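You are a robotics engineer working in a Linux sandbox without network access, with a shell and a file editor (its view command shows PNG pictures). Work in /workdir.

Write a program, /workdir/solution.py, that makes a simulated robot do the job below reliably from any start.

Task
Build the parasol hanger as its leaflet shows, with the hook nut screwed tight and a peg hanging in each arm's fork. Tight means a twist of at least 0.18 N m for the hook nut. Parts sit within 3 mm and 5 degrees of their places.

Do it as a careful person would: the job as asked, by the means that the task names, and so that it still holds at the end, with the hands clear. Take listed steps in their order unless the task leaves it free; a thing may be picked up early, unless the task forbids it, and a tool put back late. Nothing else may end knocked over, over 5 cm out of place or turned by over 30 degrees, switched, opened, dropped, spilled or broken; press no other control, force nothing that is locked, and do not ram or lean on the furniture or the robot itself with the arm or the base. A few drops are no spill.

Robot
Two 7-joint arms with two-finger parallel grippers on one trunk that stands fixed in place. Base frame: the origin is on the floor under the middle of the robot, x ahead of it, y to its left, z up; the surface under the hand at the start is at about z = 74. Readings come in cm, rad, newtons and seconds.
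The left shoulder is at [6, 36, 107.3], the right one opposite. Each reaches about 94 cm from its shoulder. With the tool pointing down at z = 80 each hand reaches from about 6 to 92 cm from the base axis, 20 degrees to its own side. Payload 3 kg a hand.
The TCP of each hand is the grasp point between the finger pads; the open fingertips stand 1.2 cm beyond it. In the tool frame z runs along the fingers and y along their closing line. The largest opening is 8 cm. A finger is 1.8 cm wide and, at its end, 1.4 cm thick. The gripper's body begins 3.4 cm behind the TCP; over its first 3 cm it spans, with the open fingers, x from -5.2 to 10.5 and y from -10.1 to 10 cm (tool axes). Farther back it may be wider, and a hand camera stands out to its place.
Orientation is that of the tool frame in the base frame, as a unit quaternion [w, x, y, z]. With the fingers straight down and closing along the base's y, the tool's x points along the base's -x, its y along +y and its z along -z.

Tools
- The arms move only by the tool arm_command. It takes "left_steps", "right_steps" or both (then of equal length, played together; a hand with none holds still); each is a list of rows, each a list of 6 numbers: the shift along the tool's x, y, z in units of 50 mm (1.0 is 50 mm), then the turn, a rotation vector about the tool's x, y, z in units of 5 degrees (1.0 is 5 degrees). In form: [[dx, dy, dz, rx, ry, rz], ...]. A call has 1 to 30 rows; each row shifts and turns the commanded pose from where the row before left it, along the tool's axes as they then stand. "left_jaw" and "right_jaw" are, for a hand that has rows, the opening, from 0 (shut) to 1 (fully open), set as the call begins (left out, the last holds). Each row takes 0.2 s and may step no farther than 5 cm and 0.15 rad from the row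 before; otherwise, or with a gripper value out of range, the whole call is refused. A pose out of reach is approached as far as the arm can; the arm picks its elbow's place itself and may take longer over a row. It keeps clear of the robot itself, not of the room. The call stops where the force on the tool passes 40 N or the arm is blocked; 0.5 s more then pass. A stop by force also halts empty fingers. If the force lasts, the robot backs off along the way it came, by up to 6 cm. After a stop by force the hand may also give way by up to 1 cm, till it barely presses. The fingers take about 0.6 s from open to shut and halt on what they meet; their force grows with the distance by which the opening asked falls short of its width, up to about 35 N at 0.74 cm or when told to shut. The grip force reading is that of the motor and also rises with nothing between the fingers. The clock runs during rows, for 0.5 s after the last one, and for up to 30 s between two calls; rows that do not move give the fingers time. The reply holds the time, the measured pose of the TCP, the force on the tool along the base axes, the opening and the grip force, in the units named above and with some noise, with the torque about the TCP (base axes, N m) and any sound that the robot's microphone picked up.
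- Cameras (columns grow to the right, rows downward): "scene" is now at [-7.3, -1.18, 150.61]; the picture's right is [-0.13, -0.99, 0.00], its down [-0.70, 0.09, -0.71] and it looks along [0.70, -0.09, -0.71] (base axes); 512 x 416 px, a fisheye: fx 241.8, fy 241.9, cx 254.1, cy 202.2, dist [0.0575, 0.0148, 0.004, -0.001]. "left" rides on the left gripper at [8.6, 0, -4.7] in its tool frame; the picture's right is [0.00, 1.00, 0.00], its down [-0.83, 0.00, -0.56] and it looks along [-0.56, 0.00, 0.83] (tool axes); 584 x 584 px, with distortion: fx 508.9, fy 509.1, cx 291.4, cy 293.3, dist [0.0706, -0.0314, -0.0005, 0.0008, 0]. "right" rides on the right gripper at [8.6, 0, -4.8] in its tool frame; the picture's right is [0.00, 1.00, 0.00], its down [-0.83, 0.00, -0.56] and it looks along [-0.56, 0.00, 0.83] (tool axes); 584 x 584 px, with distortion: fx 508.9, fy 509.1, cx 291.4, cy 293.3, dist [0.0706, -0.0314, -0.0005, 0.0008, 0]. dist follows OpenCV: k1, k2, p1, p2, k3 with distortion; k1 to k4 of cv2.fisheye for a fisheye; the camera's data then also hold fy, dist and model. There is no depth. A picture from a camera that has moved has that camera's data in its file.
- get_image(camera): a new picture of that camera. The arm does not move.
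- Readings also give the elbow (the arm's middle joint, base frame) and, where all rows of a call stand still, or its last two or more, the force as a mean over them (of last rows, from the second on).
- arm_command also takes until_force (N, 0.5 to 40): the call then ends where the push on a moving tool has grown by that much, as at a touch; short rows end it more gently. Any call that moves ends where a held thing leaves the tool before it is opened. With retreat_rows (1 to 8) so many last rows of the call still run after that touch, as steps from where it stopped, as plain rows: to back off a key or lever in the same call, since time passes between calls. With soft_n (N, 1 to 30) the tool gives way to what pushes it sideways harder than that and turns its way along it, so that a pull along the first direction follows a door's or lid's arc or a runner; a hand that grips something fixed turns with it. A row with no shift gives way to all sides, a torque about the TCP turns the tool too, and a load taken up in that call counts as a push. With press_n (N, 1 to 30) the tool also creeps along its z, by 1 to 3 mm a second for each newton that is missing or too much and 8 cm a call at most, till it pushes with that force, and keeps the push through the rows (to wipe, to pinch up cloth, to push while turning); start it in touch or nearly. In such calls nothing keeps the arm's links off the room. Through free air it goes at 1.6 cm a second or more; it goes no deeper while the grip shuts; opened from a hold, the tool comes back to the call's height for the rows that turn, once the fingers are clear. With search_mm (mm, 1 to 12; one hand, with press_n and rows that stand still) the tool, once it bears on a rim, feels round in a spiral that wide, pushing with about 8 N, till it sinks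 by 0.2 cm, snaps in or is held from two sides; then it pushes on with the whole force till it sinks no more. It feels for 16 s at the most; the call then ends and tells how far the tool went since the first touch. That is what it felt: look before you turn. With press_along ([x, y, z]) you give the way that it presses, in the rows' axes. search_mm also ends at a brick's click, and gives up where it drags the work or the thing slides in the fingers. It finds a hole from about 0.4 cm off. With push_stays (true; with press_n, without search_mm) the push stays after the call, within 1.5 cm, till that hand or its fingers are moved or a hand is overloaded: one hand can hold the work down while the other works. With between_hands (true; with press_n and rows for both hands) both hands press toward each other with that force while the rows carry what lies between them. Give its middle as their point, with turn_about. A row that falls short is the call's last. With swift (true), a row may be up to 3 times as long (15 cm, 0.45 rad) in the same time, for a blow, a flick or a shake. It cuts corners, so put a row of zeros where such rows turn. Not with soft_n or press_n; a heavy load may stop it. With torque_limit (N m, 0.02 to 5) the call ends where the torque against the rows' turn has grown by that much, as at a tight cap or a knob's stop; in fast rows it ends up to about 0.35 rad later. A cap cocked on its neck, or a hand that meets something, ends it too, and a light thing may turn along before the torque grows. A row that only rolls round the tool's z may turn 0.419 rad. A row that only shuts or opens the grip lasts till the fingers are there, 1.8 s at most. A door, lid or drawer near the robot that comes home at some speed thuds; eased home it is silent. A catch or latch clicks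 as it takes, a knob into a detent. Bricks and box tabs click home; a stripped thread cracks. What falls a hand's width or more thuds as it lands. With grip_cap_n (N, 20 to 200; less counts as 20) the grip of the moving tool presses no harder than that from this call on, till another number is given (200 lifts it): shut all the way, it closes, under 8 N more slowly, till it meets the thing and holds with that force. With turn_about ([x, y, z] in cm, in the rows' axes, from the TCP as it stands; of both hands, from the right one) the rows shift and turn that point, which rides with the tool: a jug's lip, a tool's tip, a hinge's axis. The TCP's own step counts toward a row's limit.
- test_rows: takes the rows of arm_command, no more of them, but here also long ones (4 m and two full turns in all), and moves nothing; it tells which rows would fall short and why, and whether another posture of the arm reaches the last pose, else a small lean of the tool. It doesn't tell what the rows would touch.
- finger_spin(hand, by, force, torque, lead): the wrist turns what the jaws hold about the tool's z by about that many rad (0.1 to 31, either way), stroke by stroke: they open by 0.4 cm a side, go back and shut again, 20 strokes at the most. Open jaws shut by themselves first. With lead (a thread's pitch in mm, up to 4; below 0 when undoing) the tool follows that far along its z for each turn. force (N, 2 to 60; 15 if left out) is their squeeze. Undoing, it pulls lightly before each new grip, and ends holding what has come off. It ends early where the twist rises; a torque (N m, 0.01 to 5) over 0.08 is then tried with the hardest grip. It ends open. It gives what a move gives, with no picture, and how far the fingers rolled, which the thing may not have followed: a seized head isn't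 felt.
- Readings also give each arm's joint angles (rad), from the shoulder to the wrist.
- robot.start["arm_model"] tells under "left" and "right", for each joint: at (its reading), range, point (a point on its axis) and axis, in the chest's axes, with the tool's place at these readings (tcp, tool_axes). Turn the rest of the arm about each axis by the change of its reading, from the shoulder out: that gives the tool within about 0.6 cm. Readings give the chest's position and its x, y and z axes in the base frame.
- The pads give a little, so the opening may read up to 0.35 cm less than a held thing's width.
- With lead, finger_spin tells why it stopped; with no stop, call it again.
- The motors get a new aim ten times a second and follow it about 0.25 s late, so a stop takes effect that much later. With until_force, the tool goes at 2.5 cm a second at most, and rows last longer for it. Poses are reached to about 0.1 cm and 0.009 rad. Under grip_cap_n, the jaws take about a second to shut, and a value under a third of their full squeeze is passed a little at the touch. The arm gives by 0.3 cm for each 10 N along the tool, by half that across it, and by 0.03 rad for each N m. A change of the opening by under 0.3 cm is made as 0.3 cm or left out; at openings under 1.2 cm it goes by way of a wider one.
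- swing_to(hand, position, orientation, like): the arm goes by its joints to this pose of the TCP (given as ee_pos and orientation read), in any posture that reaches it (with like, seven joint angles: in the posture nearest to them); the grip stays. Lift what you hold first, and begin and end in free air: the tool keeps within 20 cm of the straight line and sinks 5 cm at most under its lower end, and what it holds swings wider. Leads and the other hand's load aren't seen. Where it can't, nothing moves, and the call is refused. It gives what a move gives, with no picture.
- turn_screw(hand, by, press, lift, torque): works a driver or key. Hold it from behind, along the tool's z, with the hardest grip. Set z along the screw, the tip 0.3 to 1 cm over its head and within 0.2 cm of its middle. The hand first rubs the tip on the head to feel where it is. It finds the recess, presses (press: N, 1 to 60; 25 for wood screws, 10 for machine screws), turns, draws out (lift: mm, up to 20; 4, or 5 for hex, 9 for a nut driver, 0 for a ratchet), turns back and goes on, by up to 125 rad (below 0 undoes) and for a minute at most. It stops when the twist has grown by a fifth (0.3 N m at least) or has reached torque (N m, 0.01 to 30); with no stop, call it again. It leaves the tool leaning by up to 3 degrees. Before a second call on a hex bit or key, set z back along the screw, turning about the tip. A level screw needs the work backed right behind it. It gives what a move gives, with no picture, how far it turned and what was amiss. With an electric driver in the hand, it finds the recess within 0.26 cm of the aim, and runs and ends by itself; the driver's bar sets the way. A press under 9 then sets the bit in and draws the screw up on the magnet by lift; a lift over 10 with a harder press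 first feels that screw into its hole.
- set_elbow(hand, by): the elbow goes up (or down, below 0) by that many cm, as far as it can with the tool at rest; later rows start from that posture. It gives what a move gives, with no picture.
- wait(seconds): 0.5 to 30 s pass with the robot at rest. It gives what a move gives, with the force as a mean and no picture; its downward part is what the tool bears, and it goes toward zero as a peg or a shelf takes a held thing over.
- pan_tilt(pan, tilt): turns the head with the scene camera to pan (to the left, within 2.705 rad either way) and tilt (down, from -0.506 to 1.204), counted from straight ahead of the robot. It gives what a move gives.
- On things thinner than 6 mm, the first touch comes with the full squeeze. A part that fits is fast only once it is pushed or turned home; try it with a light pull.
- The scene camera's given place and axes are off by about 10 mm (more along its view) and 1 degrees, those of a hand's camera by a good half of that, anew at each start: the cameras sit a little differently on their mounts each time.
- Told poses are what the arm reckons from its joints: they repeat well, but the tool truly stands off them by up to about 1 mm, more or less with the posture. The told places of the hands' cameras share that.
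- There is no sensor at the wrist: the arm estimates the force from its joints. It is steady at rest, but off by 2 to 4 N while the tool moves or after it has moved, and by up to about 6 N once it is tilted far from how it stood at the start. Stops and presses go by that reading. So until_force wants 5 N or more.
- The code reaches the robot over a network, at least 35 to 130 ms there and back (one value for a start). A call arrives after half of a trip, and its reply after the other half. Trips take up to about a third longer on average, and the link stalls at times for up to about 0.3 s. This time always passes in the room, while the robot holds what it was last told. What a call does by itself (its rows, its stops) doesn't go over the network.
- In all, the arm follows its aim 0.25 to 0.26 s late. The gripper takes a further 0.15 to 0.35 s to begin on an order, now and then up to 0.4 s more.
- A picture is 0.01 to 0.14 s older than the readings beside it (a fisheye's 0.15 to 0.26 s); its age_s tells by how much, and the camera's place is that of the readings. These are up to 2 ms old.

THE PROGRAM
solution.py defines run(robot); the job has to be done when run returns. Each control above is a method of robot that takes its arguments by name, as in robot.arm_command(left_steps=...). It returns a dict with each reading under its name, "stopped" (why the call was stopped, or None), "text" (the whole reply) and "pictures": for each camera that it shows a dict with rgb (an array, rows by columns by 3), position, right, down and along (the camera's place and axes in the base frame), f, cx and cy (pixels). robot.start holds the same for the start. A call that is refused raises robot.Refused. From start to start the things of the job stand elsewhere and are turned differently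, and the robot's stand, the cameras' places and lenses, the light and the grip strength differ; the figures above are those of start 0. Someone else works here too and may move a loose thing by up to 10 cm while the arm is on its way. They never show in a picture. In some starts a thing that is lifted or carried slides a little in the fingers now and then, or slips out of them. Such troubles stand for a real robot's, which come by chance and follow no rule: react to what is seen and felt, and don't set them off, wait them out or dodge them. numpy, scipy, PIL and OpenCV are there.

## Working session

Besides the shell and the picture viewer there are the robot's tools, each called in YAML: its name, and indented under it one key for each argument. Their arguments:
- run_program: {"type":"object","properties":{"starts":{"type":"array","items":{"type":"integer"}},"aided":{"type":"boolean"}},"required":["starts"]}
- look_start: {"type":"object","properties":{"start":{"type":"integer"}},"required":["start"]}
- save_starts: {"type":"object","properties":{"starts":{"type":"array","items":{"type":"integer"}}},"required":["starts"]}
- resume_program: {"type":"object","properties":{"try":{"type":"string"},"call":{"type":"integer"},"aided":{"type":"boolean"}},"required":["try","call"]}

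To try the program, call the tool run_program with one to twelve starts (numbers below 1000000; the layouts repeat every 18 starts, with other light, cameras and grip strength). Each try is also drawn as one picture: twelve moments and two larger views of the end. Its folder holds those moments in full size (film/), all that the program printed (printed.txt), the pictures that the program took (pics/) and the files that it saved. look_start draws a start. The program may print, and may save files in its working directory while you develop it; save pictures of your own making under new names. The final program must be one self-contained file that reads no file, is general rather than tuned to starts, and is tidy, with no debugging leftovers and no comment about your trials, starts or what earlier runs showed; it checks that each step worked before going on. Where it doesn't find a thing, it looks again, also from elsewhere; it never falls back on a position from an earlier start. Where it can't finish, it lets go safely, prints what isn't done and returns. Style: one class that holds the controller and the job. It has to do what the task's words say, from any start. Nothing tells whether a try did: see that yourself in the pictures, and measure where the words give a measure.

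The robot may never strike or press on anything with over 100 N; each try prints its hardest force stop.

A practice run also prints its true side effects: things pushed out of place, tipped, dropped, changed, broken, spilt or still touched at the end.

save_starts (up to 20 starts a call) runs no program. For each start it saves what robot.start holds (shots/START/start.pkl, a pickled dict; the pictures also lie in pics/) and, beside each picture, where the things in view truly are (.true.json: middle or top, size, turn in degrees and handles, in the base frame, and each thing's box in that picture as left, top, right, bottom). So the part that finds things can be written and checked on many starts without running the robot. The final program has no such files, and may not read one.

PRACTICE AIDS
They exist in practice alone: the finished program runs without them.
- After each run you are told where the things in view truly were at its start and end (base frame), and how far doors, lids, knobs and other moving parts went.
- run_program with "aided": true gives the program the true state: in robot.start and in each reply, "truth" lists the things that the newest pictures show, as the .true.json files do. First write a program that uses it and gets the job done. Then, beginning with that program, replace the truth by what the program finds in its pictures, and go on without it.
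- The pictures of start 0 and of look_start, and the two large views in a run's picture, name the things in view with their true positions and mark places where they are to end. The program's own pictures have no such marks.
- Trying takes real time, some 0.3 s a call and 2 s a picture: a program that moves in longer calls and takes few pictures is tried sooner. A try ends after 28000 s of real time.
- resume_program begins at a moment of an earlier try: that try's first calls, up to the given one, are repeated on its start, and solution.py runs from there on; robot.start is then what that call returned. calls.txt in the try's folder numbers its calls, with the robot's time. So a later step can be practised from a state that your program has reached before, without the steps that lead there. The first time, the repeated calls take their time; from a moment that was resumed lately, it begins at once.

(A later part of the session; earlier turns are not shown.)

```bash
cd /workdir; cut -c1-260 runs/016_start14/log.txt | head -150
```

```text
   #591 1020.3 wait l   [60.95, -4.04, 98.09] F [-0.4, -0.6, -2.8] Tz 0.09 w 7.62  stops so far: 1, the hardest at 40 N 
CHECKPOINT 591
> add nut
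 = direct_plan (0) -> None 0.0s
 = passing_plan (8) -> plan(nut[69.00 20.44 75.73|-99.5 -10.0 -170.9] left [0.03 -0.19 0.82|0.0 80.6 99.0] cost 0.5 ('[0.00 0.00 6.00|180.0 0.0 180.0]', '[52.00 10.49 95.33|-49.2 -6.8 174.1]')) 1.2s
> grasp left nut[69.00 20.44 75.73|-99.5 -10.0 -170.9] grip[0.03 -0.19 0.82|0.0 80.6 99.0] [0.00 0.00 7.00|0.0 0.0 0.0]
   #592 1023.1 arm_c l 1 {'left_jaw': np.float64(0.575)} [60.95, -4.03, 98.09] F [-0.4, -0.6, -2.8] Tz 0.1 w 4.62  stops so far: 1, the hardest at 40 N 
   #593 1024.0 arm_c l 1  [61.04, -3.96, 102.09] F [0.2, -0.2, -1.8] Tz -0.01 w 4.62  stops so far: 1, the hardest at 40 N 
   #594 1026.7 swing l   [69.2, 19.66, 86.83] F [0.0, -1.2, -1.4] Tz -0.07 w 4.62  stops so far: 1, the hardest at 40 N dq 0.02
   #595 1027.8 arm_c l 2  [69.08, 19.6, 82.76] F [1.3, -1.2, -1.3] Tz -0.12 w 4.62  stops so far: 1, the hardest at 40 N 
   #596 1028.9 wait l   [69.07, 19.61, 82.78] F [1.3, -1.3, -1.0] Tz -0.12 w 4.62  stops so far: 1, the hardest at 40 N 
   #597 pic left
 = measure nut[69.00 20.44 75.73|-99.5 -10.0 -170.9] -> fit[69.09 20.36 75.75|-100.9 -10.8 -170.2] sup 0.55 n341 sd [0.01 0.03 0.04 0.24 0.85 0.29] 0.7s
   #598 1030.8 arm_c l 1  [69.22, 19.53, 79.89] F [0.6, -0.8, -1.1] Tz -0.08 w 4.62  stops so far: 1, the hardest at 40 N 
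   #599 1033.1 arm_c l 9 {'until_force': 8} [69.24, 19.53, 75.79] F [0.6, -0.4, 0.9] Tz 0.0 w 4.62  stops so far: 1, the hardest at 40 N 
   #600 1034.8 arm_c l 1 {'left_jaw': 0.0} [69.24, 19.53, 75.77] F [0.7, -0.4, 0.7] Tz -0.04 w 2.85  stops so far: 1, the hardest at 40 N 
   #601 1036.4 arm_c l 5  [69.19, 19.52, 82.72] F [0.1, -1.2, -2.3] Tz -0.16 w 2.85  stops so far: 1, the hardest at 40 N 
   #602 1038.9 swing l   [51.97, 20.01, 104.42] F [-0.3, -1.4, 0.6] Tz 0.2 w 2.85  stops so far: 1, the hardest at 40 N dq 0.03
   #603 1040.7 arm_c l 6  [51.97, 10.03, 96.02] F [-2.1, 0.7, 1.6] Tz 0.38 w 2.85  stops so far: 1, the hardest at 40 N 
> grasp right nut[51.97 10.53 95.34|-49.3 -7.0 174.3] grip[0.00 0.00 6.00|180.0 0.0 180.0] [0.02 -5.34 4.53|0.0 0.0 0.0]
   #604 1041.5 arm_c r 1 {'right_jaw': 0.3075} [28.01, -49.96, 116.0] F [-1.6, -0.6, -1.4] Tz 0.08 w 2.38  stops so far: 1, the hardest at 40 N 
   #605 1046.1 swing r   [52.01, 0.66, 103.74] F [0.1, -0.4, -0.2] Tz -0.23 w 2.38  stops so far: 1, the hardest at 40 N dq 0.13
   #606 1047.2 wait r   [52.01, 0.63, 103.74] F [0.2, -0.3, -0.3] Tz -0.21 w 2.38  stops so far: 1, the hardest at 40 N 
   #607 pic right
 = measure nut[51.94 10.48 95.32|-49.4 -7.0 174.2] -> fit[52.11 10.38 95.46|-49.3 -7.9 174.0] sup 0.43 n279 sd [0.05 0.06 0.04 0.16 0.42 0.39] 0.7s
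   #608 1048.8 arm_c r 1  [52.18, 2.61, 102.12] F [-1.1, -0.9, 0.7] Tz -0.29 w 2.38  stops so far: 1, the hardest at 40 N 
   #609 1051.3 arm_c r 9 {'until_force': 8} [52.12, 5.81, 99.37] F [-0.2, -0.4, 0.1] Tz -0.17 w 2.38  stops so far: 1, the hardest at 40 N 
   #610 1052.5 arm_c r 1 {'right_jaw': 0.0} [52.13, 5.83, 99.33] F [0.0, 0.0, -0.4] Tz -0.13 w 0.63  stops so far: 1, the hardest at 40 N 
> release left [0.00 5.34 4.53|0.0 0.0 0.0]
   #611 1053.7 arm_c l 1 {'left_jaw': np.float64(0.575)} [51.95, 10.0, 96.01] F [-2.2, -0.5, 0.5] Tz 0.33 w 4.56  stops so far: 1, the hardest at 40 N 
   #612 1054.9 arm_c l 3  [51.91, 15.38, 100.5] F [-0.4, -0.7, 0.9] Tz 0.12 w 4.56  stops so far: 1, the hardest at 40 N 
   #613 1057.9 swing l   [27.9, 49.99, 116.02] F [1.6, -0.7, -0.7] Tz 0.03 w 4.56  stops so far: 1, the hardest at 40 N dq 0.00
   #614 1059.1 arm_c r 1  [52.16, 5.89, 103.25] F [-2.5, -0.7, -1.0] Tz -0.32 w 0.63  stops so far: 1, the hardest at 40 N 
   #615 1061.6 swing r   [60.61, -3.83, 102.19] F [-0.7, 0.9, -1.9] Tz -0.11 w 0.63  stops so far: 1, the hardest at 40 N dq 0.03
   #616 1062.7 wait r   [60.57, -3.83, 102.22] F [-0.6, 1.2, -1.6] Tz -0.12 w 0.63  stops so far: 1, the hardest at 40 N 
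   #617 pic right
 = measure_load nut[60.67 -3.94 96.22|0.7 1.3 163.4] -> fit[60.59 -3.83 96.09|1.2 -0.1 163.4] sup 0.53 n384 sd [0.04 0.02 0.03 0.3  0.25 0.78] 3.0s
 = measure disc[60.80 -4.06 91.35|1.7 0.0 -136.7] -> fit[60.89 -3.93 91.35|0.0 0.2 -136.6] sup 0.74 n187 sd [0.02 0.01 0.04 0.52 0.55 2.25] 0.3s
 = line_up right -> seat[60.89 -3.93 92.23|-0.2 0.1 163.4] 3.8s
HOME [60.87 -3.93 98.39|-179.4 -1.4 -16.6]
   #618 1067.8 arm_c r 6 {'until_force': 8} [60.85, -3.96, 99.9] F [-1.0, -0.2, -0.3] Tz 0.03 w 0.63  stops so far: 1, the hardest at 40 N 
   #619 1070.5 arm_c r 10 {'until_force': 7} [60.89, -3.9, 99.04] F [-0.4, -0.7, -0.3] Tz 0.12 w 0.63 stopped in row 10 (right hand): the force on the tool changed by as much as was asked; the commanded pose now lies on the row's line, as far along as the tool
   #620 1071.6 wait r   [60.89, -3.89, 99.04] F [-0.3, -0.8, -0.4] Tz 0.11 w 0.63  stops so far: 1, the hardest at 40 N 
   #621 pic right
AT [60.99 -3.78 99.07|-179.3 -1.0 -16.6]
   #622 1074.5 arm_c r 9 {'press_n': 6, 'torque_limit': 0.15} [60.96, -3.84, 98.9] F [-0.5, 0.4, 5.1] Tz -0.04 w 0.65  stops so far: 1, the hardest at 40 N 
      q7 0.74 [60.96 -3.84 98.90|179.1 1.8 163.0] [-0.07, -0.04, -0.04]
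   #623 1075.5 wait r   [60.94, -3.87, 98.9] F [-0.4, 0.3, 4.8] Tz -0.05 w 0.65  stops so far: 1, the hardest at 40 N 
   static [-0.09, -0.06, -0.05]
   #624 1077.5 arm_c r 1 {'right_jaw': 0.65} [60.96, -3.89, 98.89] F [-0.6, 0.3, -0.4] Tz -0.07 w 5.24  stops so far: 1, the hardest at 40 N 
   open [60.96 -3.89 98.89|179.1 2.0 163.1]
   #625 1079.9 arm_c r 9  [60.88, -3.89, 98.67] F [-0.4, -0.4, -0.3] Tz -0.08 w 5.24  stops so far: 1, the hardest at 40 N 
      q7 -2.30 [60.88 -3.89 98.67|-179.5 -1.3 -16.3] [-0.07, 0.0, -0.08]
   #626 1081.0 wait r   [60.91, -3.93, 98.66] F [-0.6, -0.1, -0.1] Tz -0.13 w 5.24  stops so far: 1, the hardest at 40 N 
   #627 pic right
   #628 1082.5 arm_c r 1 {'right_jaw': 0.0} [60.91, -3.93, 98.66] F [-0.5, -0.1, -0.3] Tz -0.12 w 0.58  stops so far: 1, the hardest at 40 N 
   #629 1083.6 arm_c r 9 {'press_n': 6, 'torque_limit': 0.15} [61.01, -3.93, 98.62] F [-0.2, 0.6, -0.3] Tz -0.05 w 0.58 stopped in row 3 (right hand): the torque grew by the amount asked; the commanded pose is now the measured one stops so far: 1, the hardest 
      q7 -1.90 [61.01 -3.93 98.62|-178.7 -0.9 -40.1] [-0.15, 0.17, -0.05]
   #630 1084.7 wait r   [60.98, -3.91, 98.62] F [-0.3, 0.5, -0.5] Tz -0.06 w 0.58  stops so far: 1, the hardest at 40 N 
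   static [-0.13, 0.14, -0.06]
   #631 1085.8 wait r   [60.98, -3.91, 98.62] F [-0.3, 0.5, -0.6] Tz -0.06 w 0.58  stops so far: 1, the hardest at 40 N 
   #632 pic right
   #633 1090.0 arm_c r 12 {'torque_limit': 0.08} [60.98, -3.96, 98.62] F [0.1, 0.2, -0.1] Tz 0.02 w 0.58 stopped in row 12 (right hand): the torque grew by the amount asked; the commanded pose is now the measured one stops so far: 1, the hardest at 40 N stoppe
      q7 -1.71 [60.98 -3.96 98.62|-178.7 -0.9 -50.9] [-0.05, 0.25, 0.02]
   #634 1091.1 wait r   [60.98, -3.95, 98.62] F [0.1, 0.2, -0.3] Tz 0.02 w 0.58  stops so far: 1, the hardest at 40 N 
   static [-0.08, 0.21, 0.02]
   #635 1094.1 arm_c r 12 {'torque_limit': 0.08} [60.97, -3.96, 98.61] F [0.5, -0.8, -0.3] Tz 0.0 w 0.58  stops so far: 1, the hardest at 40 N 
      q7 -1.50 [60.97 -3.96 98.61|-178.4 -0.8 -62.9] [-0.15, 0.17, 0.0]
   #636 1095.2 wait r   [60.97, -3.95, 98.61] F [0.5, -0.8, -0.4] Tz 0.01 w 0.58  stops so far: 1, the hardest at 40 N 
   static [-0.12, 0.18, 0.01]
   #637 1099.0 arm_c r 12 {'torque_limit': 0.08} [60.98, -3.95, 98.6] F [-0.7, -0.3, -1.2] Tz 0.01 w 0.58  stops so far: 1, the hardest at 40 N 
      q7 -1.31 [60.98 -3.95 98.60|-178.3 -0.6 -74.6] [-0.02, -0.04, 0.01]
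   #638 1100.0 wait r   [60.98, -3.95, 98.6] F [-0.6, -0.3, -1.1] Tz 0.0 w 0.58  stops so far: 1, the hardest at 40 N 
   static [-0.01, -0.01, 0.0]
   #639 1101.1 wait r   [60.98, -3.95, 98.6] F [-0.7, -0.3, -1.2] Tz 0.01 w 0.58  stops so far: 1, the hardest at 40 N 
   #640 pic right
> release right [0.00 0.00 5.00|0.0 0.0 0.0]
   #641 1102.4 arm_c r 1 {'right_jaw': 0.3075} [60.98, -3.95, 98.6] F [-0.8, -0.5, -1.2] Tz 0.0 w 2.48  stops so far: 1, the hardest at 40 N 
   #642 1103.6 arm_c r 3  [60.97, -3.97, 103.62] F [-0.6, -2.2, -1.3] Tz -0.05 w 2.48  stops so far: 1, the hardest at 40 N 
   #643 1104.7 wait r   [60.96, -3.96, 103.6] F [-0.7, -2.1, -1.0] Tz -0.04 w 2.48  stops so far: 1, the hardest at 40 N 
   static free [0.2, 0.06, -0.04]
> confirm right nut[61.32 -3.80 92.74|1.3 -3.1 -17.1]
   #644 1105.7 wait r   [60.96, -3.96, 103.6] F [-0.8, -2.2, -1.1] Tz -0.05 w 2.48  stops so far: 1, the hardest at 40 N 
   #645 pic right
 = measure nut[61.32 -3.80 92.74|1.3 -3.1 -17.1] -> fit[61.08 -4.04 92.88|0.7 -0.3 -17.2] sup 0.28 n458 sd [0.02 0.05 0.08 0.44 0.24 1.9 ] 0.6s
!!! Mishap: the nut did not stay where it was put
CHECKPOINT 645
> survey
   #646 1107.7 arm_c l 1 {'left_jaw': 1.0} [27.99, 49.94, 116.02] F [0.2, 0.1, -1.7] Tz -0.08 w 7.96  stops so far: 1, the hardest at 40 N 
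   #647 1109.2 arm_c r 1 {'right_jaw': 1.0} [60.96, -3.96, 103.6] F [-0.7, -2.1, -1.1] Tz -0.05 w 8.0  stops so far: 1, the hardest at 40 N 
   #648 1112.1 swing r   [27.92, -50.02, 116.05] F [-0.7, -1.8, -0.5] Tz -0.06 w 8.0  stops so far: 1, the hardest at 40 N dq 0.00
   #649 1114.4 swing l   [43.88, 34.26, 115.93] F [-0.5, 0.0, -0.9] Tz -0.24 w 7.96  stops so far: 1, the hardest at 40 N dq 0.01
   #650 1115.5 wait l   [43.87, 34.28, 115.94] F [-0.6, 0.0, -0.9] Tz -0.23 w 7.96  stops so far: 1, the hardest at 40 N 
   #651 pic left
   #652 1120.7 swing l   [72.12, 33.74, 115.92] F [-1.4, 0.5, -1.4] Tz -0.06 w 7.96  stops so far: 1, the hardest at 40 N dq 0.06
   #653 1121.8 wait l   [72.11, 33.74, 115.94] F [-1.5, 0.6, -1.4] Tz -0.06 w 7.96  stops so far: 1, the hardest at 40 N 
   #654 pic left
   #655 1124.5 swing l   [72.14, 5.81, 115.93] F [0.8, 0.7, -0.2] Tz -0.22 w 7.96  stops so far: 1, the hardest at 40 N dq 0.04
   #656 1125.5 wait l   [72.13, 5.81, 115.93] F [0.8, 0.7, -0.1] Tz -0.22 w 7.96  stops so far: 1, the hardest at 40 N 
   #657 pic left
   #658 1129.4 swing l   [57.3, 2.11, 115.93] F [-0.5, -0.8, -3.4] Tz -0.35 w 7.96  stops so far: 1, the hardest at 40 N dq 0.01
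   #659 1130.5 wait l   [57.31, 2.11, 115.93] F [-0.4, -0.7, -3.5] Tz -0.35 w 7.96  stops so far: 1, the hardest at 40 N 
   #660 pic left
   #661 1133.4 swing l   [43.94, 6.33, 115.99] F [-0.6, -1.1, -1.3] Tz -0.22 w 7.96  stops so far: 1, the hardest at 40 N dq 0.08
   #662 1134.5 wait l   [43.96, 6.32, 115.99] F [-0.5, -1.1, -1.1] Tz -0.19 w 7.96  stops so far: 1, the hardest at 40 N 
   #663 pic left
   #664 1137.4 swing l   [27.99, 49.99, 115.97] F [1.7, -0.4, -1.6] Tz 0.06 w 7.96  stops so far: 1, the hardest at 40 N dq 0.00
   #665 1139.7 swing r   [44.55, -40.05, 116.82] F [-0.4, 2.1, -1.7] Tz 0.1 w 8.0  stops so far: 1, the hardest at 40 N dq 0.02
   #666 1140.8 wait r   [44.55, -40.07, 116.84] F [-0.2, 2.1, -1.8] Tz 0.11 w 8.0  stops so far: 1, the hardest at 40 N 
   #667 pic right
   #668 1146.1 swing r   [71.46, -39.92, 116.81] F [-1.6, -3.2, 1.5] Tz 0.19 w 8.0  stops so far: 1, the hardest at 40 N dq 0.09
   #669 1147.2 wait r   [71.46, -39.93, 116.81] F [-1.5, -3.2, 1.3] Tz 0.19 w 8.0  stops so far: 1, the hardest at 40 N 
   #670 pic right
   #671 1149.9 swing r   [71.4, -11.99, 116.83] F [-1.8, -2.1, 0.1] Tz 0.11 w 8.0  stops so far: 1, the hardest at 40 N dq 0.02
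   #672 1151.0 wait r   [71.4, -12.02, 116.83] F [-1.6, -2.2, 0.0] Tz 0.11 w 8.0  stops so far: 1, the hardest at 40 N 
   #673 pic right
   #674 1155.0 swing r   [57.1, -7.48, 116.87] F [-0.1, -0.8, -1.0] Tz 0.0 w 8.0  stops so far: 1, the hardest at 40 N dq 0.00
   #675 1156.0 wait r   [57.1, -7.48, 116.88] F [-0.2, -0.8, -1.1] Tz -0.01 w 8.0  stops so far: 1, the hardest at 40 N 
   #676 pic right
   #677 1158.9 swing r   [44.52, -12.04, 116.86] F [0.8, 1.1, -3.0] Tz 0.0 w 8.0  stops so far: 1, the hardest at 40 N dq 0.15
   #678 1160.0 wait r   [44.53, -12.01, 116.85] F [0.9, 1.2, -3.0] Tz 0.03 w 8.0  stops so far: 1, the hardest at 40 N 
   #679 pic right
> take_stock (10)
 = measure arm[60.94 -2.48 89.36|0.1 0.0 90.5] -> fit[61.14 -2.49 89.31|-5.1 0.1 89.8] sup 0.86 n154 sd [0.04 0.05 0.34 1.9  0.66 0.25] 0.1s
 = measure arm[59.45 -3.99 89.36|0.0 -0.1 -179.5] -> fit[59.57 -3.89 89.42|-0.6 0.4 179.6] sup 0.62 n232 sd [0.1  0.07 0.33 0.73 1.79 0.42] 0.1s
 = measure arm[59.90 -5.05 89.36|-0.1 -0.1 -134.5] -> fit[59.89 -4.94 89.45|-1.8 -0.3 -135.5] sup 0.79 n210 sd [0.06 0.03 0.33 1.45 1.45 0.21] 0.1s
 = measure arm[62.02 -5.03 89.35|-0.1 0.1 -44.5] -> fit[62.08 -5.05 89.52|-0.4 0.1 -45.7] sup 0.84 n241 sd [0.06 0.04 0.34 1.43 1.42 0.3 ] 0.1s
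 = measure arm[59.88 -2.93 89.36|0.1 -0.1 135.5] -> fit[59.71 -3.05 89.30|5.1 0.1 134.3] sup 0.75 n211 sd [0.06 0.03 0.34 1.49 1.45 0.27] 0.1s
 = measure arm[62.45 -3.97 89.35|-0.0 0.1 0.5] -> fit[62.54 -3.90 89.44|0.3 0.6 -1.1] sup 0.76 n219 sd [0.05 0.07 0.34 0.71 1.88 0.44] 0.1s
 = measure arm[60.96 -5.48 89.36|-0.1 -0.0 -89.5] -> fit[61.14 -5.43 89.40|3.8 -0.2 -91.1] sup 0.81 n180 sd [0.04 0.06 0.34 1.89 0.73 0.25] 0.1s
 = measure arm[62.00 -2.91 89.35|0.1 0.1 45.5] -> fit[62.09 -2.95 89.51|1.3 0.2 44.5] sup 0.76 n224 sd [0.06 0.04 0.33 1.43 1.45 0.23] 0.2s
 = measure nut[60.95 -3.98 92.32|0.0 -0.1 165.5] -> fit[61.03 -3.95 92.61|-1.1 -0.1 164.6] sup 0.36 n186 sd [0.04 0.07 0.29 0.51 0.36 2.07] 0.3s
 = measure nut[60.95 -3.98 92.32|0.0 -0.1 165.5] -> fit[60.97 -4.16 92.32|2.6 0.6 160.3] sup 0.37 n191 sd [0.04 0.08 0.26 0.46 0.36 1.14] 0.3s
 = measure nut[60.95 -3.98 92.32|0.0 -0.1 165.5] -> fit[61.05 -3.93 92.86|-0.7 -0.5 164.4] sup 0.45 n171 sd [0.1  0.06 0.22 0.56 0.44 1.93] 0.2s
   STOCK table 74.01 leaflet[82.25 -3.95 74.07|-0.0 0.0 0.1] foot[60.92 -3.99 74.09|0.1 0.0 90.5] post[60.93 -3.98 75.24|0.0 -0.1 -179.5]* arm[60.94 -2.48 89.36|0.1 0.0 90.5]* arm[59.45 -3.99 89.36|0.0 -0.1 -179.5]* arm[59.90 -5.05 89.36|-0.1 -0.1 -134.5]* arm
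CHECKPOINT 679
> add peg
 = direct_plan (130) -> plan(peg[65.45 -32.09 74.72|-0.0 -0.6 72.2] right [0.00 0.00 7.70|180.0 0.0 180.0] cost 0.9 None) 0.1s
> grasp right peg[65.45 -32.09 74.72|-0.0 -0.6 72.2] grip[0.00 0.00 7.70|180.0 0.0 180.0] [0.00 0.00 7.00|0.0 0.0 0.0]
   #680 1184.4 arm_c r 1 {'right_jaw': 0.4125} [44.53, -12.01, 116.86] F [0.8, 1.2, -3.0] Tz 0.02 w 3.29  stops so far: 1, the hardest at 40 N 
   #681 1187.5 swing r   [65.4, -32.18, 89.44] F [-0.5, 1.5, -0.3] Tz -0.02 w 3.29  stops so far: 1, the hardest at 40 N dq 0.01
   #682 1188.6 wait r   [65.39, -32.15, 89.46] F [-0.4, 1.4, -0.3] Tz 0.0 w 3.29  stops so far: 1, the hardest at 40 N 
   #683 pic right
 = measure peg[65.45 -32.09 74.72|-0.0 -0.6 72.2] -> fit[65.58 -31.83 75.02|0.2 -4.1 71.5] sup 0.48 n218 sd [0.02 0.05 0.1  0.31 0.2  0.95] 1.1s
   #684 1190.7 arm_c r 1  [65.39, -32.37, 86.88] F [0.3, 0.5, -0.7] Tz 0.08 w 3.29  stops so far: 1, the hardest at 40 N 
   #685 1193.2 arm_c r 9 {'until_force': 8} [65.44, -32.3, 82.61] F [-0.8, -0.2, 0.8] Tz 0.0 w 3.29  stops so far: 1, the hardest at 40 N 
   #686 1194.6 arm_c r 1 {'right_jaw': 0.0} [65.43, -32.3, 82.61] F [-0.8, -0.1, 0.9] Tz 0.0 w 1.36  stops so far: 1, the hardest at 40 N 
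   #687 1196.2 arm_c r 5  [65.43, -32.3, 89.64] F [-0.7, -2.3, -0.1] Tz -0.09 w 1.36  stops so far: 1, the hardest at 40 N 
> insert right (16)
   #688 1197.9 arm_c r 4  [65.2, -33.17, 102.53] F [-1.0, -1.3, -2.0] Tz -0.06 w 1.36  stops so far: 1, the hardest at 40 N 
```

```bash
cd /workdir; sed -e 's/stops so far.*N *//' runs/016_start14/log.txt | cut -c1-200 | sed -n '150,460p' | grep -v "swing\|wait\|pic \|plan(" | head -170
```

```text
   #688 1197.9 arm_c r 4  [65.2, -33.17, 102.53] F [-1.0, -1.3, -2.0] Tz -0.06 w 1.36  
   #690 1201.4 arm_c r 4  [60.85, 13.56, 96.66] F [-0.7, 0.0, -0.9] Tz 0.07 w 1.36  
 = measure_load peg[60.79 13.55 88.96|0.4 0.1 90.4] -> fit[60.86 12.90 88.96|0.6 4.7 90.7] sup 0.72 n313 sd [0.03 0.01 0.02 0.18 0.32 0.45] 0.1s
 = measure arm[60.94 -2.48 89.36|0.1 0.0 90.5] -> fit[61.07 -2.46 89.34|0.1 1.5 89.2] sup 0.90 n284 sd [0.01 0.03 0.1  0.8  0.9  0.1 ] 0.2s
 = line_up right -> seat[61.23 10.14 84.66|0.1 1.5 89.2] 0.6s
   #693 1205.4 arm_c r 10 {'until_force': 8} [61.31, 12.78, 92.98] F [-1.0, -0.3, 0.6] Tz 0.0 w 1.36  
   #694 1207.2 arm_c r 6 {'until_force': 8} [61.24, 10.45, 93.01] F [-0.7, -0.2, -2.1] Tz -0.03 w 1.36  
   #695 1208.4 arm_c r 3 {'until_force': 8} [61.25, 10.48, 92.52] F [0.1, -2.0, -1.0] Tz 0.02 w 1.36  
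 = measure_load peg[61.24 10.18 84.78|-0.0 1.6 89.3] -> fit[61.29 10.30 84.79|0.2 0.6 89.0] sup 0.63 n216 sd [0.03 0.01 0.02 0.17 0.45 0.64] 0.1s
> release right [0.00 0.00 5.00|0.0 0.0 0.0]
   #698 1210.8 arm_c r 1 {'right_jaw': 0.4125} [61.25, 10.48, 92.53] F [0.1, -2.0, -0.9] Tz 0.01 w 3.25  
   #699 1212.0 arm_c r 3  [61.23, 10.48, 97.48] F [-0.9, -0.3, -0.6] Tz -0.12 w 3.25  
> confirm right peg[61.29 10.30 84.79|0.2 0.6 89.0]
 = measure peg[61.29 10.30 84.79|0.2 0.6 89.0] -> fit[61.29 10.38 84.81|-0.2 0.0 89.5] sup 0.71 n180 sd [0.01 0.04 0.06 0.52 0.21 1.18] 0.2s
CHECKPOINT 701
> add peg
> grasp right peg[69.59 -33.49 74.78|0.3 -0.3 71.4] grip[0.00 0.00 7.70|180.0 0.0 180.0] [0.00 0.00 7.00|0.0 0.0 0.0]
   #702 1216.4 arm_c r 1 {'right_jaw': 0.4125} [61.23, 10.49, 97.46] F [-0.8, -0.3, -0.4] Tz -0.1 w 3.25  
   #703 1217.3 arm_c r 1  [61.23, 10.25, 101.35] F [0.8, 0.1, -0.4] Tz 0.0 w 3.25  
   #705 1220.1 arm_c r 2  [69.55, -33.55, 89.52] F [0.6, -0.6, 0.2] Tz -0.01 w 3.25  
 = measure peg[69.59 -33.49 74.78|0.3 -0.3 71.4] -> fit[69.60 -33.69 75.00|0.1 -0.2 71.4] sup 0.56 n234 sd [0.02 0.05 0.09 0.55 0.26 0.85] 0.9s
   #708 1223.1 arm_c r 1  [69.58, -33.72, 86.8] F [-0.9, 0.4, 0.0] Tz 0.08 w 3.25  
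   #709 1225.5 arm_c r 9 {'until_force': 8} [69.65, -33.63, 82.65] F [-0.6, -0.1, -0.4] Tz 0.06 w 3.25  
   #710 1226.7 arm_c r 1 {'right_jaw': 0.0} [69.59, -33.72, 82.66] F [-1.2, 0.0, -0.1] Tz 0.07 w 1.36  
   #711 1228.3 arm_c r 5  [69.55, -33.65, 89.58] F [-0.9, -0.2, -1.1] Tz -0.11 w 1.35  
> insert right (14)
   #712 1229.5 arm_c r 1  [69.54, -33.64, 93.51] F [0.2, -0.1, -1.3] Tz 0.07 w 1.35  
   #714 1236.8 arm_c r 11  [48.41, 8.3, 96.78] F [0.2, -0.7, 0.8] Tz -0.03 w 1.35  
 = measure_load peg[48.40 8.28 89.09|-0.1 0.1 -44.7] -> fit[48.28 8.44 88.97|-0.2 1.2 -44.5] sup 0.68 n332 sd [0.05 0.01 0.04 0.14 0.33 0.45] 0.1s
 = measure arm[59.88 -2.93 89.36|0.1 -0.1 135.5] -> fit[60.03 -2.99 89.35|-0.2 0.3 134.3] sup 0.58 n67 sd [0.12 0.12 0.11 0.76 1.01 0.15] 0.2s
 = line_up right -> seat[51.17 6.10 84.94|0.2 -0.3 -45.7] 0.8s
   #717 1240.7 arm_c r 9 {'until_force': 8} [49.54, 7.82, 93.41] F [0.5, -0.3, -0.4] Tz -0.01 w 1.35  
   #718 1242.5 arm_c r 6 {'until_force': 8} [51.1, 6.16, 93.43] F [-0.4, -0.5, 1.1] Tz 0.0 w 1.33  
   #719 1243.7 arm_c r 3 {'until_force': 8} [51.08, 6.19, 92.88] F [-0.3, -1.3, 0.3] Tz 0.06 w 1.33  
 = measure_load peg[51.14 6.18 85.08|0.3 -0.1 -45.8] -> fit[51.07 6.34 85.18|0.2 -0.3 -45.6] sup 0.65 n298 sd [0.05 0.01 0.03 0.14 0.3  0.56] 0.1s
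   #722 1245.9 arm_c r 2  [51.08, 6.18, 93.43] F [-1.4, -0.9, -0.8] Tz -0.05 w 1.33  
   #723 1247.5 arm_c r 5  [49.51, 7.87, 93.41] F [0.6, 0.4, -0.6] Tz -0.06 w 1.33  
   #724 1249.5 arm_c r 7  [48.82, 8.55, 96.74] F [-0.6, -0.8, -0.8] Tz -0.14 w 1.33  
   #725 1250.7 arm_c r 2  [48.66, 8.64, 104.72] F [-0.7, -0.8, -2.0] Tz -0.01 w 1.36  
   #727 1254.1 arm_c r 4  [43.57, -4.12, 96.81] F [-0.1, -0.9, -0.3] Tz 0.07 w 1.35  
 = measure_load peg[43.46 -4.16 89.07|-0.3 0.0 0.4] -> fit[43.42 -4.11 88.97|-0.2 1.7 0.3] sup 0.69 n328 sd [0.05 0.01 0.04 0.15 0.37 0.45] 0.1s
 = measure arm[59.45 -3.99 89.36|0.0 -0.1 -179.5] -> fit[59.15 -3.88 89.37|0.4 0.8 179.9] sup 0.68 n64 sd [0.16 0.02 0.09 1.09 0.81 0.12] 0.2s
 = line_up right -> seat[46.49 -3.89 84.84|-0.4 -0.8 -0.1] 0.6s
   #730 1258.0 arm_c r 9 {'until_force': 8} [44.0, -3.84, 93.3] F [-0.5, -0.7, -0.9] Tz 0.07 w 1.35  
   #731 1259.8 arm_c r 6 {'until_force': 8} [46.24, -3.78, 93.29] F [-1.7, -0.1, -0.7] Tz 0.06 w 1.35  
   #732 1261.1 arm_c r 3 {'until_force': 8} [46.27, -3.77, 92.76] F [-1.4, -0.3, -0.5] Tz 0.12 w 1.35  
 = measure_load peg[46.46 -3.84 84.91|-0.5 -0.8 -0.4] -> fit[46.51 -3.81 85.04|-0.6 -2.3 0.1] sup 0.66 n302 sd [0.05 0.01 0.04 0.15 0.32 0.52] 0.1s
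> release right [0.00 0.00 5.00|0.0 0.0 0.0]
   #735 1263.5 arm_c r 1 {'right_jaw': 0.4125} [46.27, -3.77, 92.76] F [-1.4, -0.1, -0.3] Tz 0.11 w 3.25  
   #736 1264.7 arm_c r 3  [46.27, -3.8, 97.68] F [-0.3, -1.3, 0.0] Tz 0.0 w 3.25  
> confirm right peg[46.51 -3.81 85.04|-0.6 -2.3 0.1]
 = measure peg[46.51 -3.81 85.04|-0.6 -2.3 0.1] -> fit[46.45 -3.76 84.82|0.1 -1.7 0.3] sup 0.74 n224 sd [0.04 0.01 0.06 0.16 0.3  0.82] 0.3s
CHECKPOINT 738
> add peg
> grasp right peg[66.77 -28.17 74.75|-0.0 0.2 70.6] grip[0.00 0.00 7.70|180.0 0.0 180.0] [0.00 0.00 7.00|0.0 0.0 0.0]
   #739 1268.5 arm_c r 1 {'right_jaw': 0.4125} [46.27, -3.79, 97.67] F [-0.3, -1.4, 0.2] Tz 0.01 w 3.25  
   #741 1273.2 arm_c r 4  [66.79, -28.1, 89.49] F [-0.4, -1.9, 0.7] Tz -0.03 w 3.25  
 = measure peg[66.77 -28.17 74.75|-0.0 0.2 70.6] -> fit[66.76 -28.34 75.02|0.2 -0.3 71.5] sup 0.54 n229 sd [0.02 0.05 0.1  0.53 0.27 0.85] 0.9s
   #744 1276.2 arm_c r 1  [66.77, -28.31, 86.93] F [-0.5, -0.8, -0.9] Tz -0.04 w 3.25  
   #745 1278.6 arm_c r 9 {'until_force': 8} [66.77, -28.34, 82.73] F [-0.2, -0.3, -0.8] Tz 0.1 w 3.25  
   #746 1279.8 arm_c r 1 {'right_jaw': 0.0} [66.77, -28.33, 82.71] F [0.0, -0.4, -0.9] Tz 0.12 w 1.36  
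   #747 1281.4 arm_c r 5  [66.76, -28.39, 89.61] F [-1.1, 0.6, -0.9] Tz 0.01 w 1.36  
> insert right (12)
   #748 1283.5 arm_c r 5  [66.76, -28.48, 108.62] F [-1.0, 0.1, -0.4] Tz 0.09 w 1.36  
   #750 1289.8 arm_c r 6  [48.81, 8.57, 96.63] F [-2.1, -0.9, 0.4] Tz -0.07 w 1.36  
 = measure_load peg[48.85 8.53 88.93|0.0 -0.4 -45.5] -> fit[48.73 8.67 88.74|0.1 0.6 -45.6] sup 0.68 n339 sd [0.05 0.01 0.04 0.14 0.36 0.46] 0.1s
 = measure arm[60.03 -2.99 89.35|-0.2 0.3 134.3] -> fit[60.01 -3.00 89.42|0.1 1.1 134.7] sup 0.68 n55 sd [0.11 0.11 0.13 1.31 1.3  0.12] 0.2s
 = line_up right -> seat[51.12 5.98 84.84|-0.1 -1.1 -45.3] 0.9s
   #753 1293.7 arm_c r 9 {'until_force': 8} [49.36, 7.76, 93.23] F [-0.3, -0.5, -0.1] Tz -0.07 w 1.36  
   #754 1295.5 arm_c r 6 {'until_force': 8} [51.01, 6.14, 93.34] F [-2.2, 0.0, -1.1] Tz -0.05 w 1.36  
   #755 1296.6 arm_c r 3 {'until_force': 8} [50.99, 6.17, 92.74] F [-1.7, -0.2, -0.3] Tz 0.09 w 1.36  
 = measure_load peg[51.10 6.05 84.87|-0.1 -1.0 -45.6] -> fit[51.09 6.10 85.01|-0.2 -2.3 -45.6] sup 0.65 n308 sd [0.04 0.01 0.03 0.14 0.28 0.55] 0.1s
> release right [0.00 0.00 5.00|0.0 0.0 0.0]
   #758 1299.1 arm_c r 1 {'right_jaw': 0.4125} [51.0, 6.17, 92.76] F [-1.6, -0.8, -0.4] Tz 0.08 w 3.25  
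   #759 1300.3 arm_c r 3  [50.97, 6.16, 97.77] F [-0.3, 0.0, 0.5] Tz -0.14 w 3.25  
> confirm right peg[51.09 6.10 85.01|-0.2 -2.3 -45.6]
 = measure peg[51.09 6.10 85.01|-0.2 -2.3 -45.6] -> fit[51.04 6.11 84.45|0.2 -4.5 -45.3] sup 0.65 n219 sd [0.03 0.03 0.07 0.22 0.23 0.98] 0.3s
CHECKPOINT 761
> add peg
> grasp right peg[70.93 -29.57 74.78|-0.0 0.2 70.5] grip[0.00 0.00 7.70|180.0 0.0 180.0] [0.00 0.00 7.00|0.0 0.0 0.0]
   #762 1304.0 arm_c r 1 {'right_jaw': 0.4125} [50.97, 6.17, 97.79] F [-0.3, -0.1, 0.4] Tz -0.13 w 3.25  
   #763 1305.6 arm_c r 4  [50.61, 6.47, 110.7] F [-0.1, -0.5, -0.8] Tz -0.02 w 3.25  
   #765 1310.9 arm_c r 2  [70.92, -29.48, 89.5] F [0.0, -0.8, -0.6] Tz 0.1 w 3.25  
 = measure peg[70.93 -29.57 74.78|-0.0 0.2 70.5] -> fit[70.94 -29.71 75.03|0.2 -0.4 71.5] sup 0.55 n225 sd [0.02 0.05 0.1  0.53 0.27 0.82] 0.7s
   #768 1313.8 arm_c r 1  [70.96, -29.74, 86.87] F [-0.1, -0.4, 0.7] Tz 0.0 w 3.25  
   #769 1316.2 arm_c r 9 {'until_force': 8} [71.0, -29.74, 82.69] F [-1.0, 0.1, -0.6] Tz 0.06 w 3.25  
   #770 1317.3 arm_c r 1 {'right_jaw': 0.0} [71.0, -29.74, 82.69] F [-0.7, 0.1, -0.3] Tz 0.06 w 1.36  
   #771 1318.9 arm_c r 5  [71.01, -29.79, 89.67] F [-0.3, -0.7, -0.8] Tz -0.04 w 1.36  
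> insert right (10)
   #773 1322.9 arm_c r 6  [48.65, -16.46, 96.74] F [0.2, -0.5, 0.3] Tz 0.0 w 1.36  
 = measure_load peg[48.66 -16.50 89.02|0.0 0.1 45.4] -> fit[48.61 -16.51 88.95|0.3 -0.3 45.4] sup 0.66 n333 sd [0.04 0.01 0.03 0.14 0.27 0.47] 0.1s
 = measure arm[59.90 -5.05 89.36|-0.1 -0.1 -134.5] -> fit[60.01 -4.76 89.43|0.0 0.5 -135.0] sup 0.62 n55 sd [0.1  0.11 0.13 1.08 0.87 0.12] 0.2s
 = line_up right -> seat[51.04 -13.73 84.98|-0.0 -0.5 45.0] 0.6s
   #776 1327.0 arm_c r 10 {'until_force': 8} [49.46, -15.27, 93.33] F [-1.5, -1.4, -0.5] Tz 0.07 w 1.36  
   #777 1328.8 arm_c r 6 {'until_force': 8} [51.01, -13.66, 93.29] F [-1.6, -1.8, 0.0] Tz 0.02 w 1.36  
   #778 1330.0 arm_c r 3 {'until_force': 8} [51.05, -13.67, 92.75] F [-1.0, -0.8, -0.1] Tz 0.04 w 1.36  
 = measure_load peg[51.03 -13.68 85.01|0.0 -0.7 44.8] -> fit[50.44 -14.32 85.06|-0.1 6.2 44.6] sup 0.65 n329 sd [0.04 0.01 0.03 0.18 0.28 0.54] 0.1s
   #781 1332.3 arm_c r 2  [51.06, -13.7, 93.27] F [-1.3, -0.3, 0.1] Tz -0.13 w 1.36  
   #782 1333.9 arm_c r 5  [49.5, -15.3, 93.34] F [0.3, -1.2, 0.0] Tz -0.01 w 1.36  
   #783 1336.0 arm_c r 7  [48.66, -16.0, 96.68] F [0.8, -1.1, 0.0] Tz -0.14 w 1.36  
   #784 1337.7 arm_c r 4  [48.49, -16.02, 109.66] F [0.5, -0.5, -0.8] Tz -0.06 w 1.36  
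   #786 1342.2 arm_c r 4  [73.34, 8.59, 96.83] F [0.1, 0.1, 0.7] Tz -0.09 w 1.35  
 = measure_load peg[73.24 8.50 89.02|0.1 0.1 45.7] -> fit[73.29 8.53 89.00|0.1 0.2 45.6] sup 0.64 n328 sd [0.04 0.01 0.03 0.18 0.3  0.45] 0.1s
 = measure arm[62.00 -2.91 89.35|0.1 0.1 45.5] -> fit[62.05 -2.77 89.51|-1.2 1.2 45.0] sup 0.89 n288 sd [0.02 0.02 0.09 0.52 0.58 0.1 ] 0.3s
 = line_up right -> seat[71.04 6.10 84.89|-1.2 1.2 45.0] 0.7s
   #789 1346.1 arm_c r 9 {'until_force': 8} [72.73, 8.06, 93.18] F [-0.6, -0.4, 0.4] Tz 0.03 w 1.36  
   #790 1347.9 arm_c r 6 {'until_force': 8} [71.12, 6.42, 93.26] F [-1.1, -1.7, 0.4] Tz 0.06 w 1.36  
   #791 1349.1 arm_c r 3 {'until_force': 8} [71.16, 6.46, 92.78] F [-0.3, -1.3, 1.7] Tz 0.08 w 1.36  
 = measure_load peg[71.12 6.16 85.04|-1.4 1.3 45.2] -> fit[71.13 6.15 85.05|-1.2 1.4 45.2] sup 0.61 n211 sd [0.04 0.01 0.02 0.2  0.43 0.63] 0.1s
> release right [0.00 0.00 5.00|0.0 0.0 0.0]
   #794 1351.5 arm_c r 1 {'right_jaw': 0.4125} [71.16, 6.46, 92.8] F [-0.3, -1.4, 1.7] Tz 0.07 w 3.25  
   #795 1352.7 arm_c r 3  [71.14, 6.41, 97.79] F [-1.0, -1.1, 0.3] Tz -0.09 w 3.25  
> confirm right peg[71.13 6.15 85.05|-1.2 1.4 45.2]
 = measure peg[71.13 6.15 85.05|-1.2 1.4 45.2] -> fit[71.09 6.11 84.69|-0.9 1.4 43.5] sup 0.66 n159 sd [0.03 0.03 0.06 0.33 0.36 1.08] 0.2s
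CHECKPOINT 797
> add peg
> grasp right peg[72.24 -25.53 74.79|0.3 -0.3 70.4] grip[0.00 0.00 7.70|180.0 0.0 180.0] [0.00 0.00 7.00|0.0 0.0 0.0]
   #798 1356.0 arm_c r 1 {'right_jaw': 0.4125} [71.12, 6.42, 97.78] F [-1.2, -1.0, 0.3] Tz -0.09 w 3.25  
   #799 1357.2 arm_c r 2  [70.81, 6.26, 101.76] F [-1.0, -1.5, -0.3] Tz -0.02 w 3.25  
   #801 1360.2 arm_c r 2  [72.27, -25.58, 89.47] F [-0.4, -0.3, -0.6] Tz 0.04 w 3.25  
 = measure peg[72.24 -25.53 74.79|0.3 -0.3 70.4] -> fit[72.26 -25.73 75.02|0.2 -0.3 71.5] sup 0.54 n227 sd [0.02 0.05 0.1  0.55 0.28 0.84] 1.0s
   #804 1363.3 arm_c r 1  [72.27, -25.78, 86.93] F [-0.3, -1.2, -0.9] Tz 0.01 w 3.25  
   #805 1365.7 arm_c r 9 {'until_force': 8} [72.24, -25.72, 82.66] F [-1.2, 0.4, -0.1] Tz -0.01 w 3.25  
   #806 1366.9 arm_c r 1 {'right_jaw': 0.0} [72.24, -25.72, 82.66] F [-1.3, 0.5, 0.0] Tz -0.01 w 1.36  
   #807 1368.5 arm_c r 5  [72.25, -25.72, 89.63] F [-0.7, 0.2, -0.6] Tz 0.07 w 1.36  
> insert right (8)
   #808 1369.7 arm_c r 2  [72.26, -25.77, 97.52] F [0.0, 1.0, -1.3] Tz -0.05 w 1.35  
   #810 1373.0 arm_c r 4  [48.64, -16.12, 96.68] F [-0.2, -1.5, -0.7] Tz 0.09 w 1.35  
 = measure_load peg[48.67 -16.05 89.00|0.2 -0.4 44.9] -> fit[48.69 -16.09 88.89|0.1 -0.6 45.0] sup 0.67 n332 sd [0.04 0.01 0.03 0.14 0.28 0.47] 0.1s
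 = measure arm[60.01 -4.76 89.43|0.0 0.5 -135.0] -> fit[59.83 -4.87 89.56|0.2 0.5 -135.3] sup 0.80 n47 sd [0.11 0.11 0.13 1.32 1.32 0.12] 0.2s
 = line_up right -> seat[50.84 -13.81 85.11|-0.2 -0.5 44.7] 0.5s
   #813 1376.8 arm_c r 9 {'until_force': 8} [49.22, -15.36, 93.46] F [-0.7, -1.7, -0.1] Tz -0.1 w 1.35  
   #814 1378.6 arm_c r 6 {'until_force': 8} [50.84, -13.79, 93.5] F [-2.4, -0.9, -0.9] Tz -0.09 w 1.35  
   #815 1379.8 arm_c r 3 {'until_force': 8} [50.84, -13.81, 93.01] F [-2.8, -0.9, 0.0] Tz -0.01 w 1.35  
 = measure_load peg[50.81 -13.82 85.23|0.1 -0.5 45.1] -> fit[50.87 -13.81 85.23|0.2 -0.6 45.1] sup 0.74 n299 sd [0.04 0.01 0.03 0.13 0.26 0.54] 0.1s
> release right [0.00 0.00 5.00|0.0 0.0 0.0]
   #818 1382.2 arm_c r 1 {'right_jaw': 0.4125} [50.85, -13.8, 93.01] F [-2.8, -0.9, -0.1] Tz -0.01 w 3.25  
   #819 1383.4 arm_c r 3  [50.85, -13.81, 97.94] F [-0.9, -1.4, -0.4] Tz -0.09 w 3.25  
> confirm right peg[50.87 -13.81 85.23|0.2 -0.6 45.1]
 = measure peg[50.87 -13.81 85.23|0.2 -0.6 45.1] -> fit[50.98 -13.98 84.97|-2.3 -1.9 44.7] sup 0.65 n213 sd [0.03 0.03 0.07 0.24 0.23 0.94] 0.3s
CHECKPOINT 821
> add peg
> grasp right peg[73.61 -21.60 74.76|-0.1 0.1 71.4] grip[0.00 0.00 7.94|180.0 -20.0 -0.0] [0.00 0.00 7.00|0.0 0.0 0.0]
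   #822 1387.0 arm_c r 1 {'right_jaw': 0.4125} [50.86, -13.8, 97.94] F [-0.9, -1.3, -0.2] Tz -0.07 w 3.25  
   #824 1391.6 arm_c r 2  [73.57, -21.56, 89.65] F [-0.8, -1.7, 0.9] Tz -0.09 w 3.25  
 = measure peg[73.61 -21.60 74.76|-0.1 0.1 71.4] -> fit[73.61 -21.51 75.16|-0.0 1.5 71.6] sup 0.57 n186 sd [0.02 0.04 0.12 0.35 0.23 1.29] 0.9s
   #827 1394.5 arm_c r 1  [73.72, -21.3, 87.34] F [1.5, -1.9, 1.5] Tz 0.07 w 3.25  
   #828 1396.8 arm_c r 9 {'until_force': 8} [73.71, -21.31, 83.06] F [-0.9, -1.6, 0.0] Tz 0.05 w 3.25  
   #829 1398.0 arm_c r 1 {'right_jaw': 0.0} [73.69, -21.31, 83.07] F [-1.1, -1.6, 0.2] Tz 0.05 w 1.3  
   #830 1399.6 arm_c r 5  [73.67, -21.35, 90.09] F [0.7, -1.5, -1.0] Tz -0.06 w 1.3  
> insert right (6)
   #831 1400.9 arm_c r 2  [73.26, -22.65, 93.9] F [-0.2, 0.2, 0.1] Tz -0.02 w 1.29  
   #832 1401.9 arm_c r 1  [73.66, -21.41, 94.08] F [-0.9, -0.6, -0.7] Tz -0.1 w 1.27  
   #833 1403.1 arm_c r 2  [72.9, -23.83, 97.65] F [-0.6, -0.8, 0.6] Tz -0.2 w 1.27  
   #835 1411.3 arm_c r 4  [78.48, -3.78, 96.99] F [-1.2, -2.2, 0.3] Tz 0.01 w 1.29  
 = measure_load peg[78.44 -3.81 89.00|-0.2 0.1 0.2] -> fit[78.48 -3.70 88.79|-0.2 -1.1 -3.2] sup 0.67 n281 sd [0.05 0.01 0.03 0.18 0.25 0.51] 0.1s
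 = measure arm[62.45 -3.97 89.35|-0.0 0.1 0.5] -> fit[62.31 -3.72 89.40|-0.4 -0.3 0.4] sup 0.65 n24 sd [0.17 0.04 0.17 1.31 1.42 0.43] 0.2s
 = line_up right -> seat[75.06 -3.67 85.12|-0.4 -0.3 0.4] 1.0s
   #838 1415.0 arm_c r 8 {'until_force': 8} [77.56, -3.58, 94.0] F [0.9, -2.3, 0.9] Tz 0.21 w 1.29  
   #839 1416.8 arm_c r 6 {'until_force': 8} [75.22, -3.57, 93.89] F [-1.1, -2.1, 2.4] Tz 0.09 w 1.33  
   #840 1418.0 arm_c r 3 {'until_force': 8} [75.23, -3.57, 93.41] F [-1.0, -2.3, 2.8] Tz 0.05 w 1.33  
 = measure_load peg[75.10 -3.65 85.22|-0.5 -0.4 0.5] -> fit[76.85 -3.42 85.51|0.9 -13.7 -2.4] sup 0.60 n315 sd [0.06 0.01 0.03 0.12 0.62 0.55] 0.1s
   #843 1420.3 arm_c r 2  [75.21, -3.56, 93.98] F [-1.4, -3.0, 2.6] Tz 0.05 w 1.33  
   #844 1421.8 arm_c r 5  [77.52, -3.56, 94.01] F [-2.0, -2.4, 0.8] Tz 0.09 w 1.33  
   #845 1423.8 arm_c r 7  [78.54, -3.6, 97.35] F [-0.9, -2.5, 0.1] Tz -0.04 w 1.33  
   #846 1425.0 arm_c r 2  [78.6, -3.62, 101.35] F [0.1, -2.3, 0.1] Tz -0.08 w 1.33  
   #848 1427.8 arm_c r 4  [78.62, -3.53, 97.24] F [-0.6, -0.9, -0.1] Tz -0.07 w 1.33  
 = measure_load peg[78.28 -3.64 89.13|-0.4 -0.1 0.5] -> fit[78.33 -3.51 89.12|-0.3 -0.5 -0.4] sup 0.66 n360 sd [0.05 0.01 0.03 0.12 0.29 0.45] 0.1s
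 = measure arm[62.31 -3.72 89.40|-0.4 -0.3 0.4] -> fit[62.42 -3.68 89.54|-0.8 0.1 0.6] sup 0.76 n41 sd [0.22 0.03 0.15 1.4  1.17 0.18] 0.2s
 = line_up right -> seat[75.13 -3.60 85.18|-0.8 0.1 0.6] 0.5s
```

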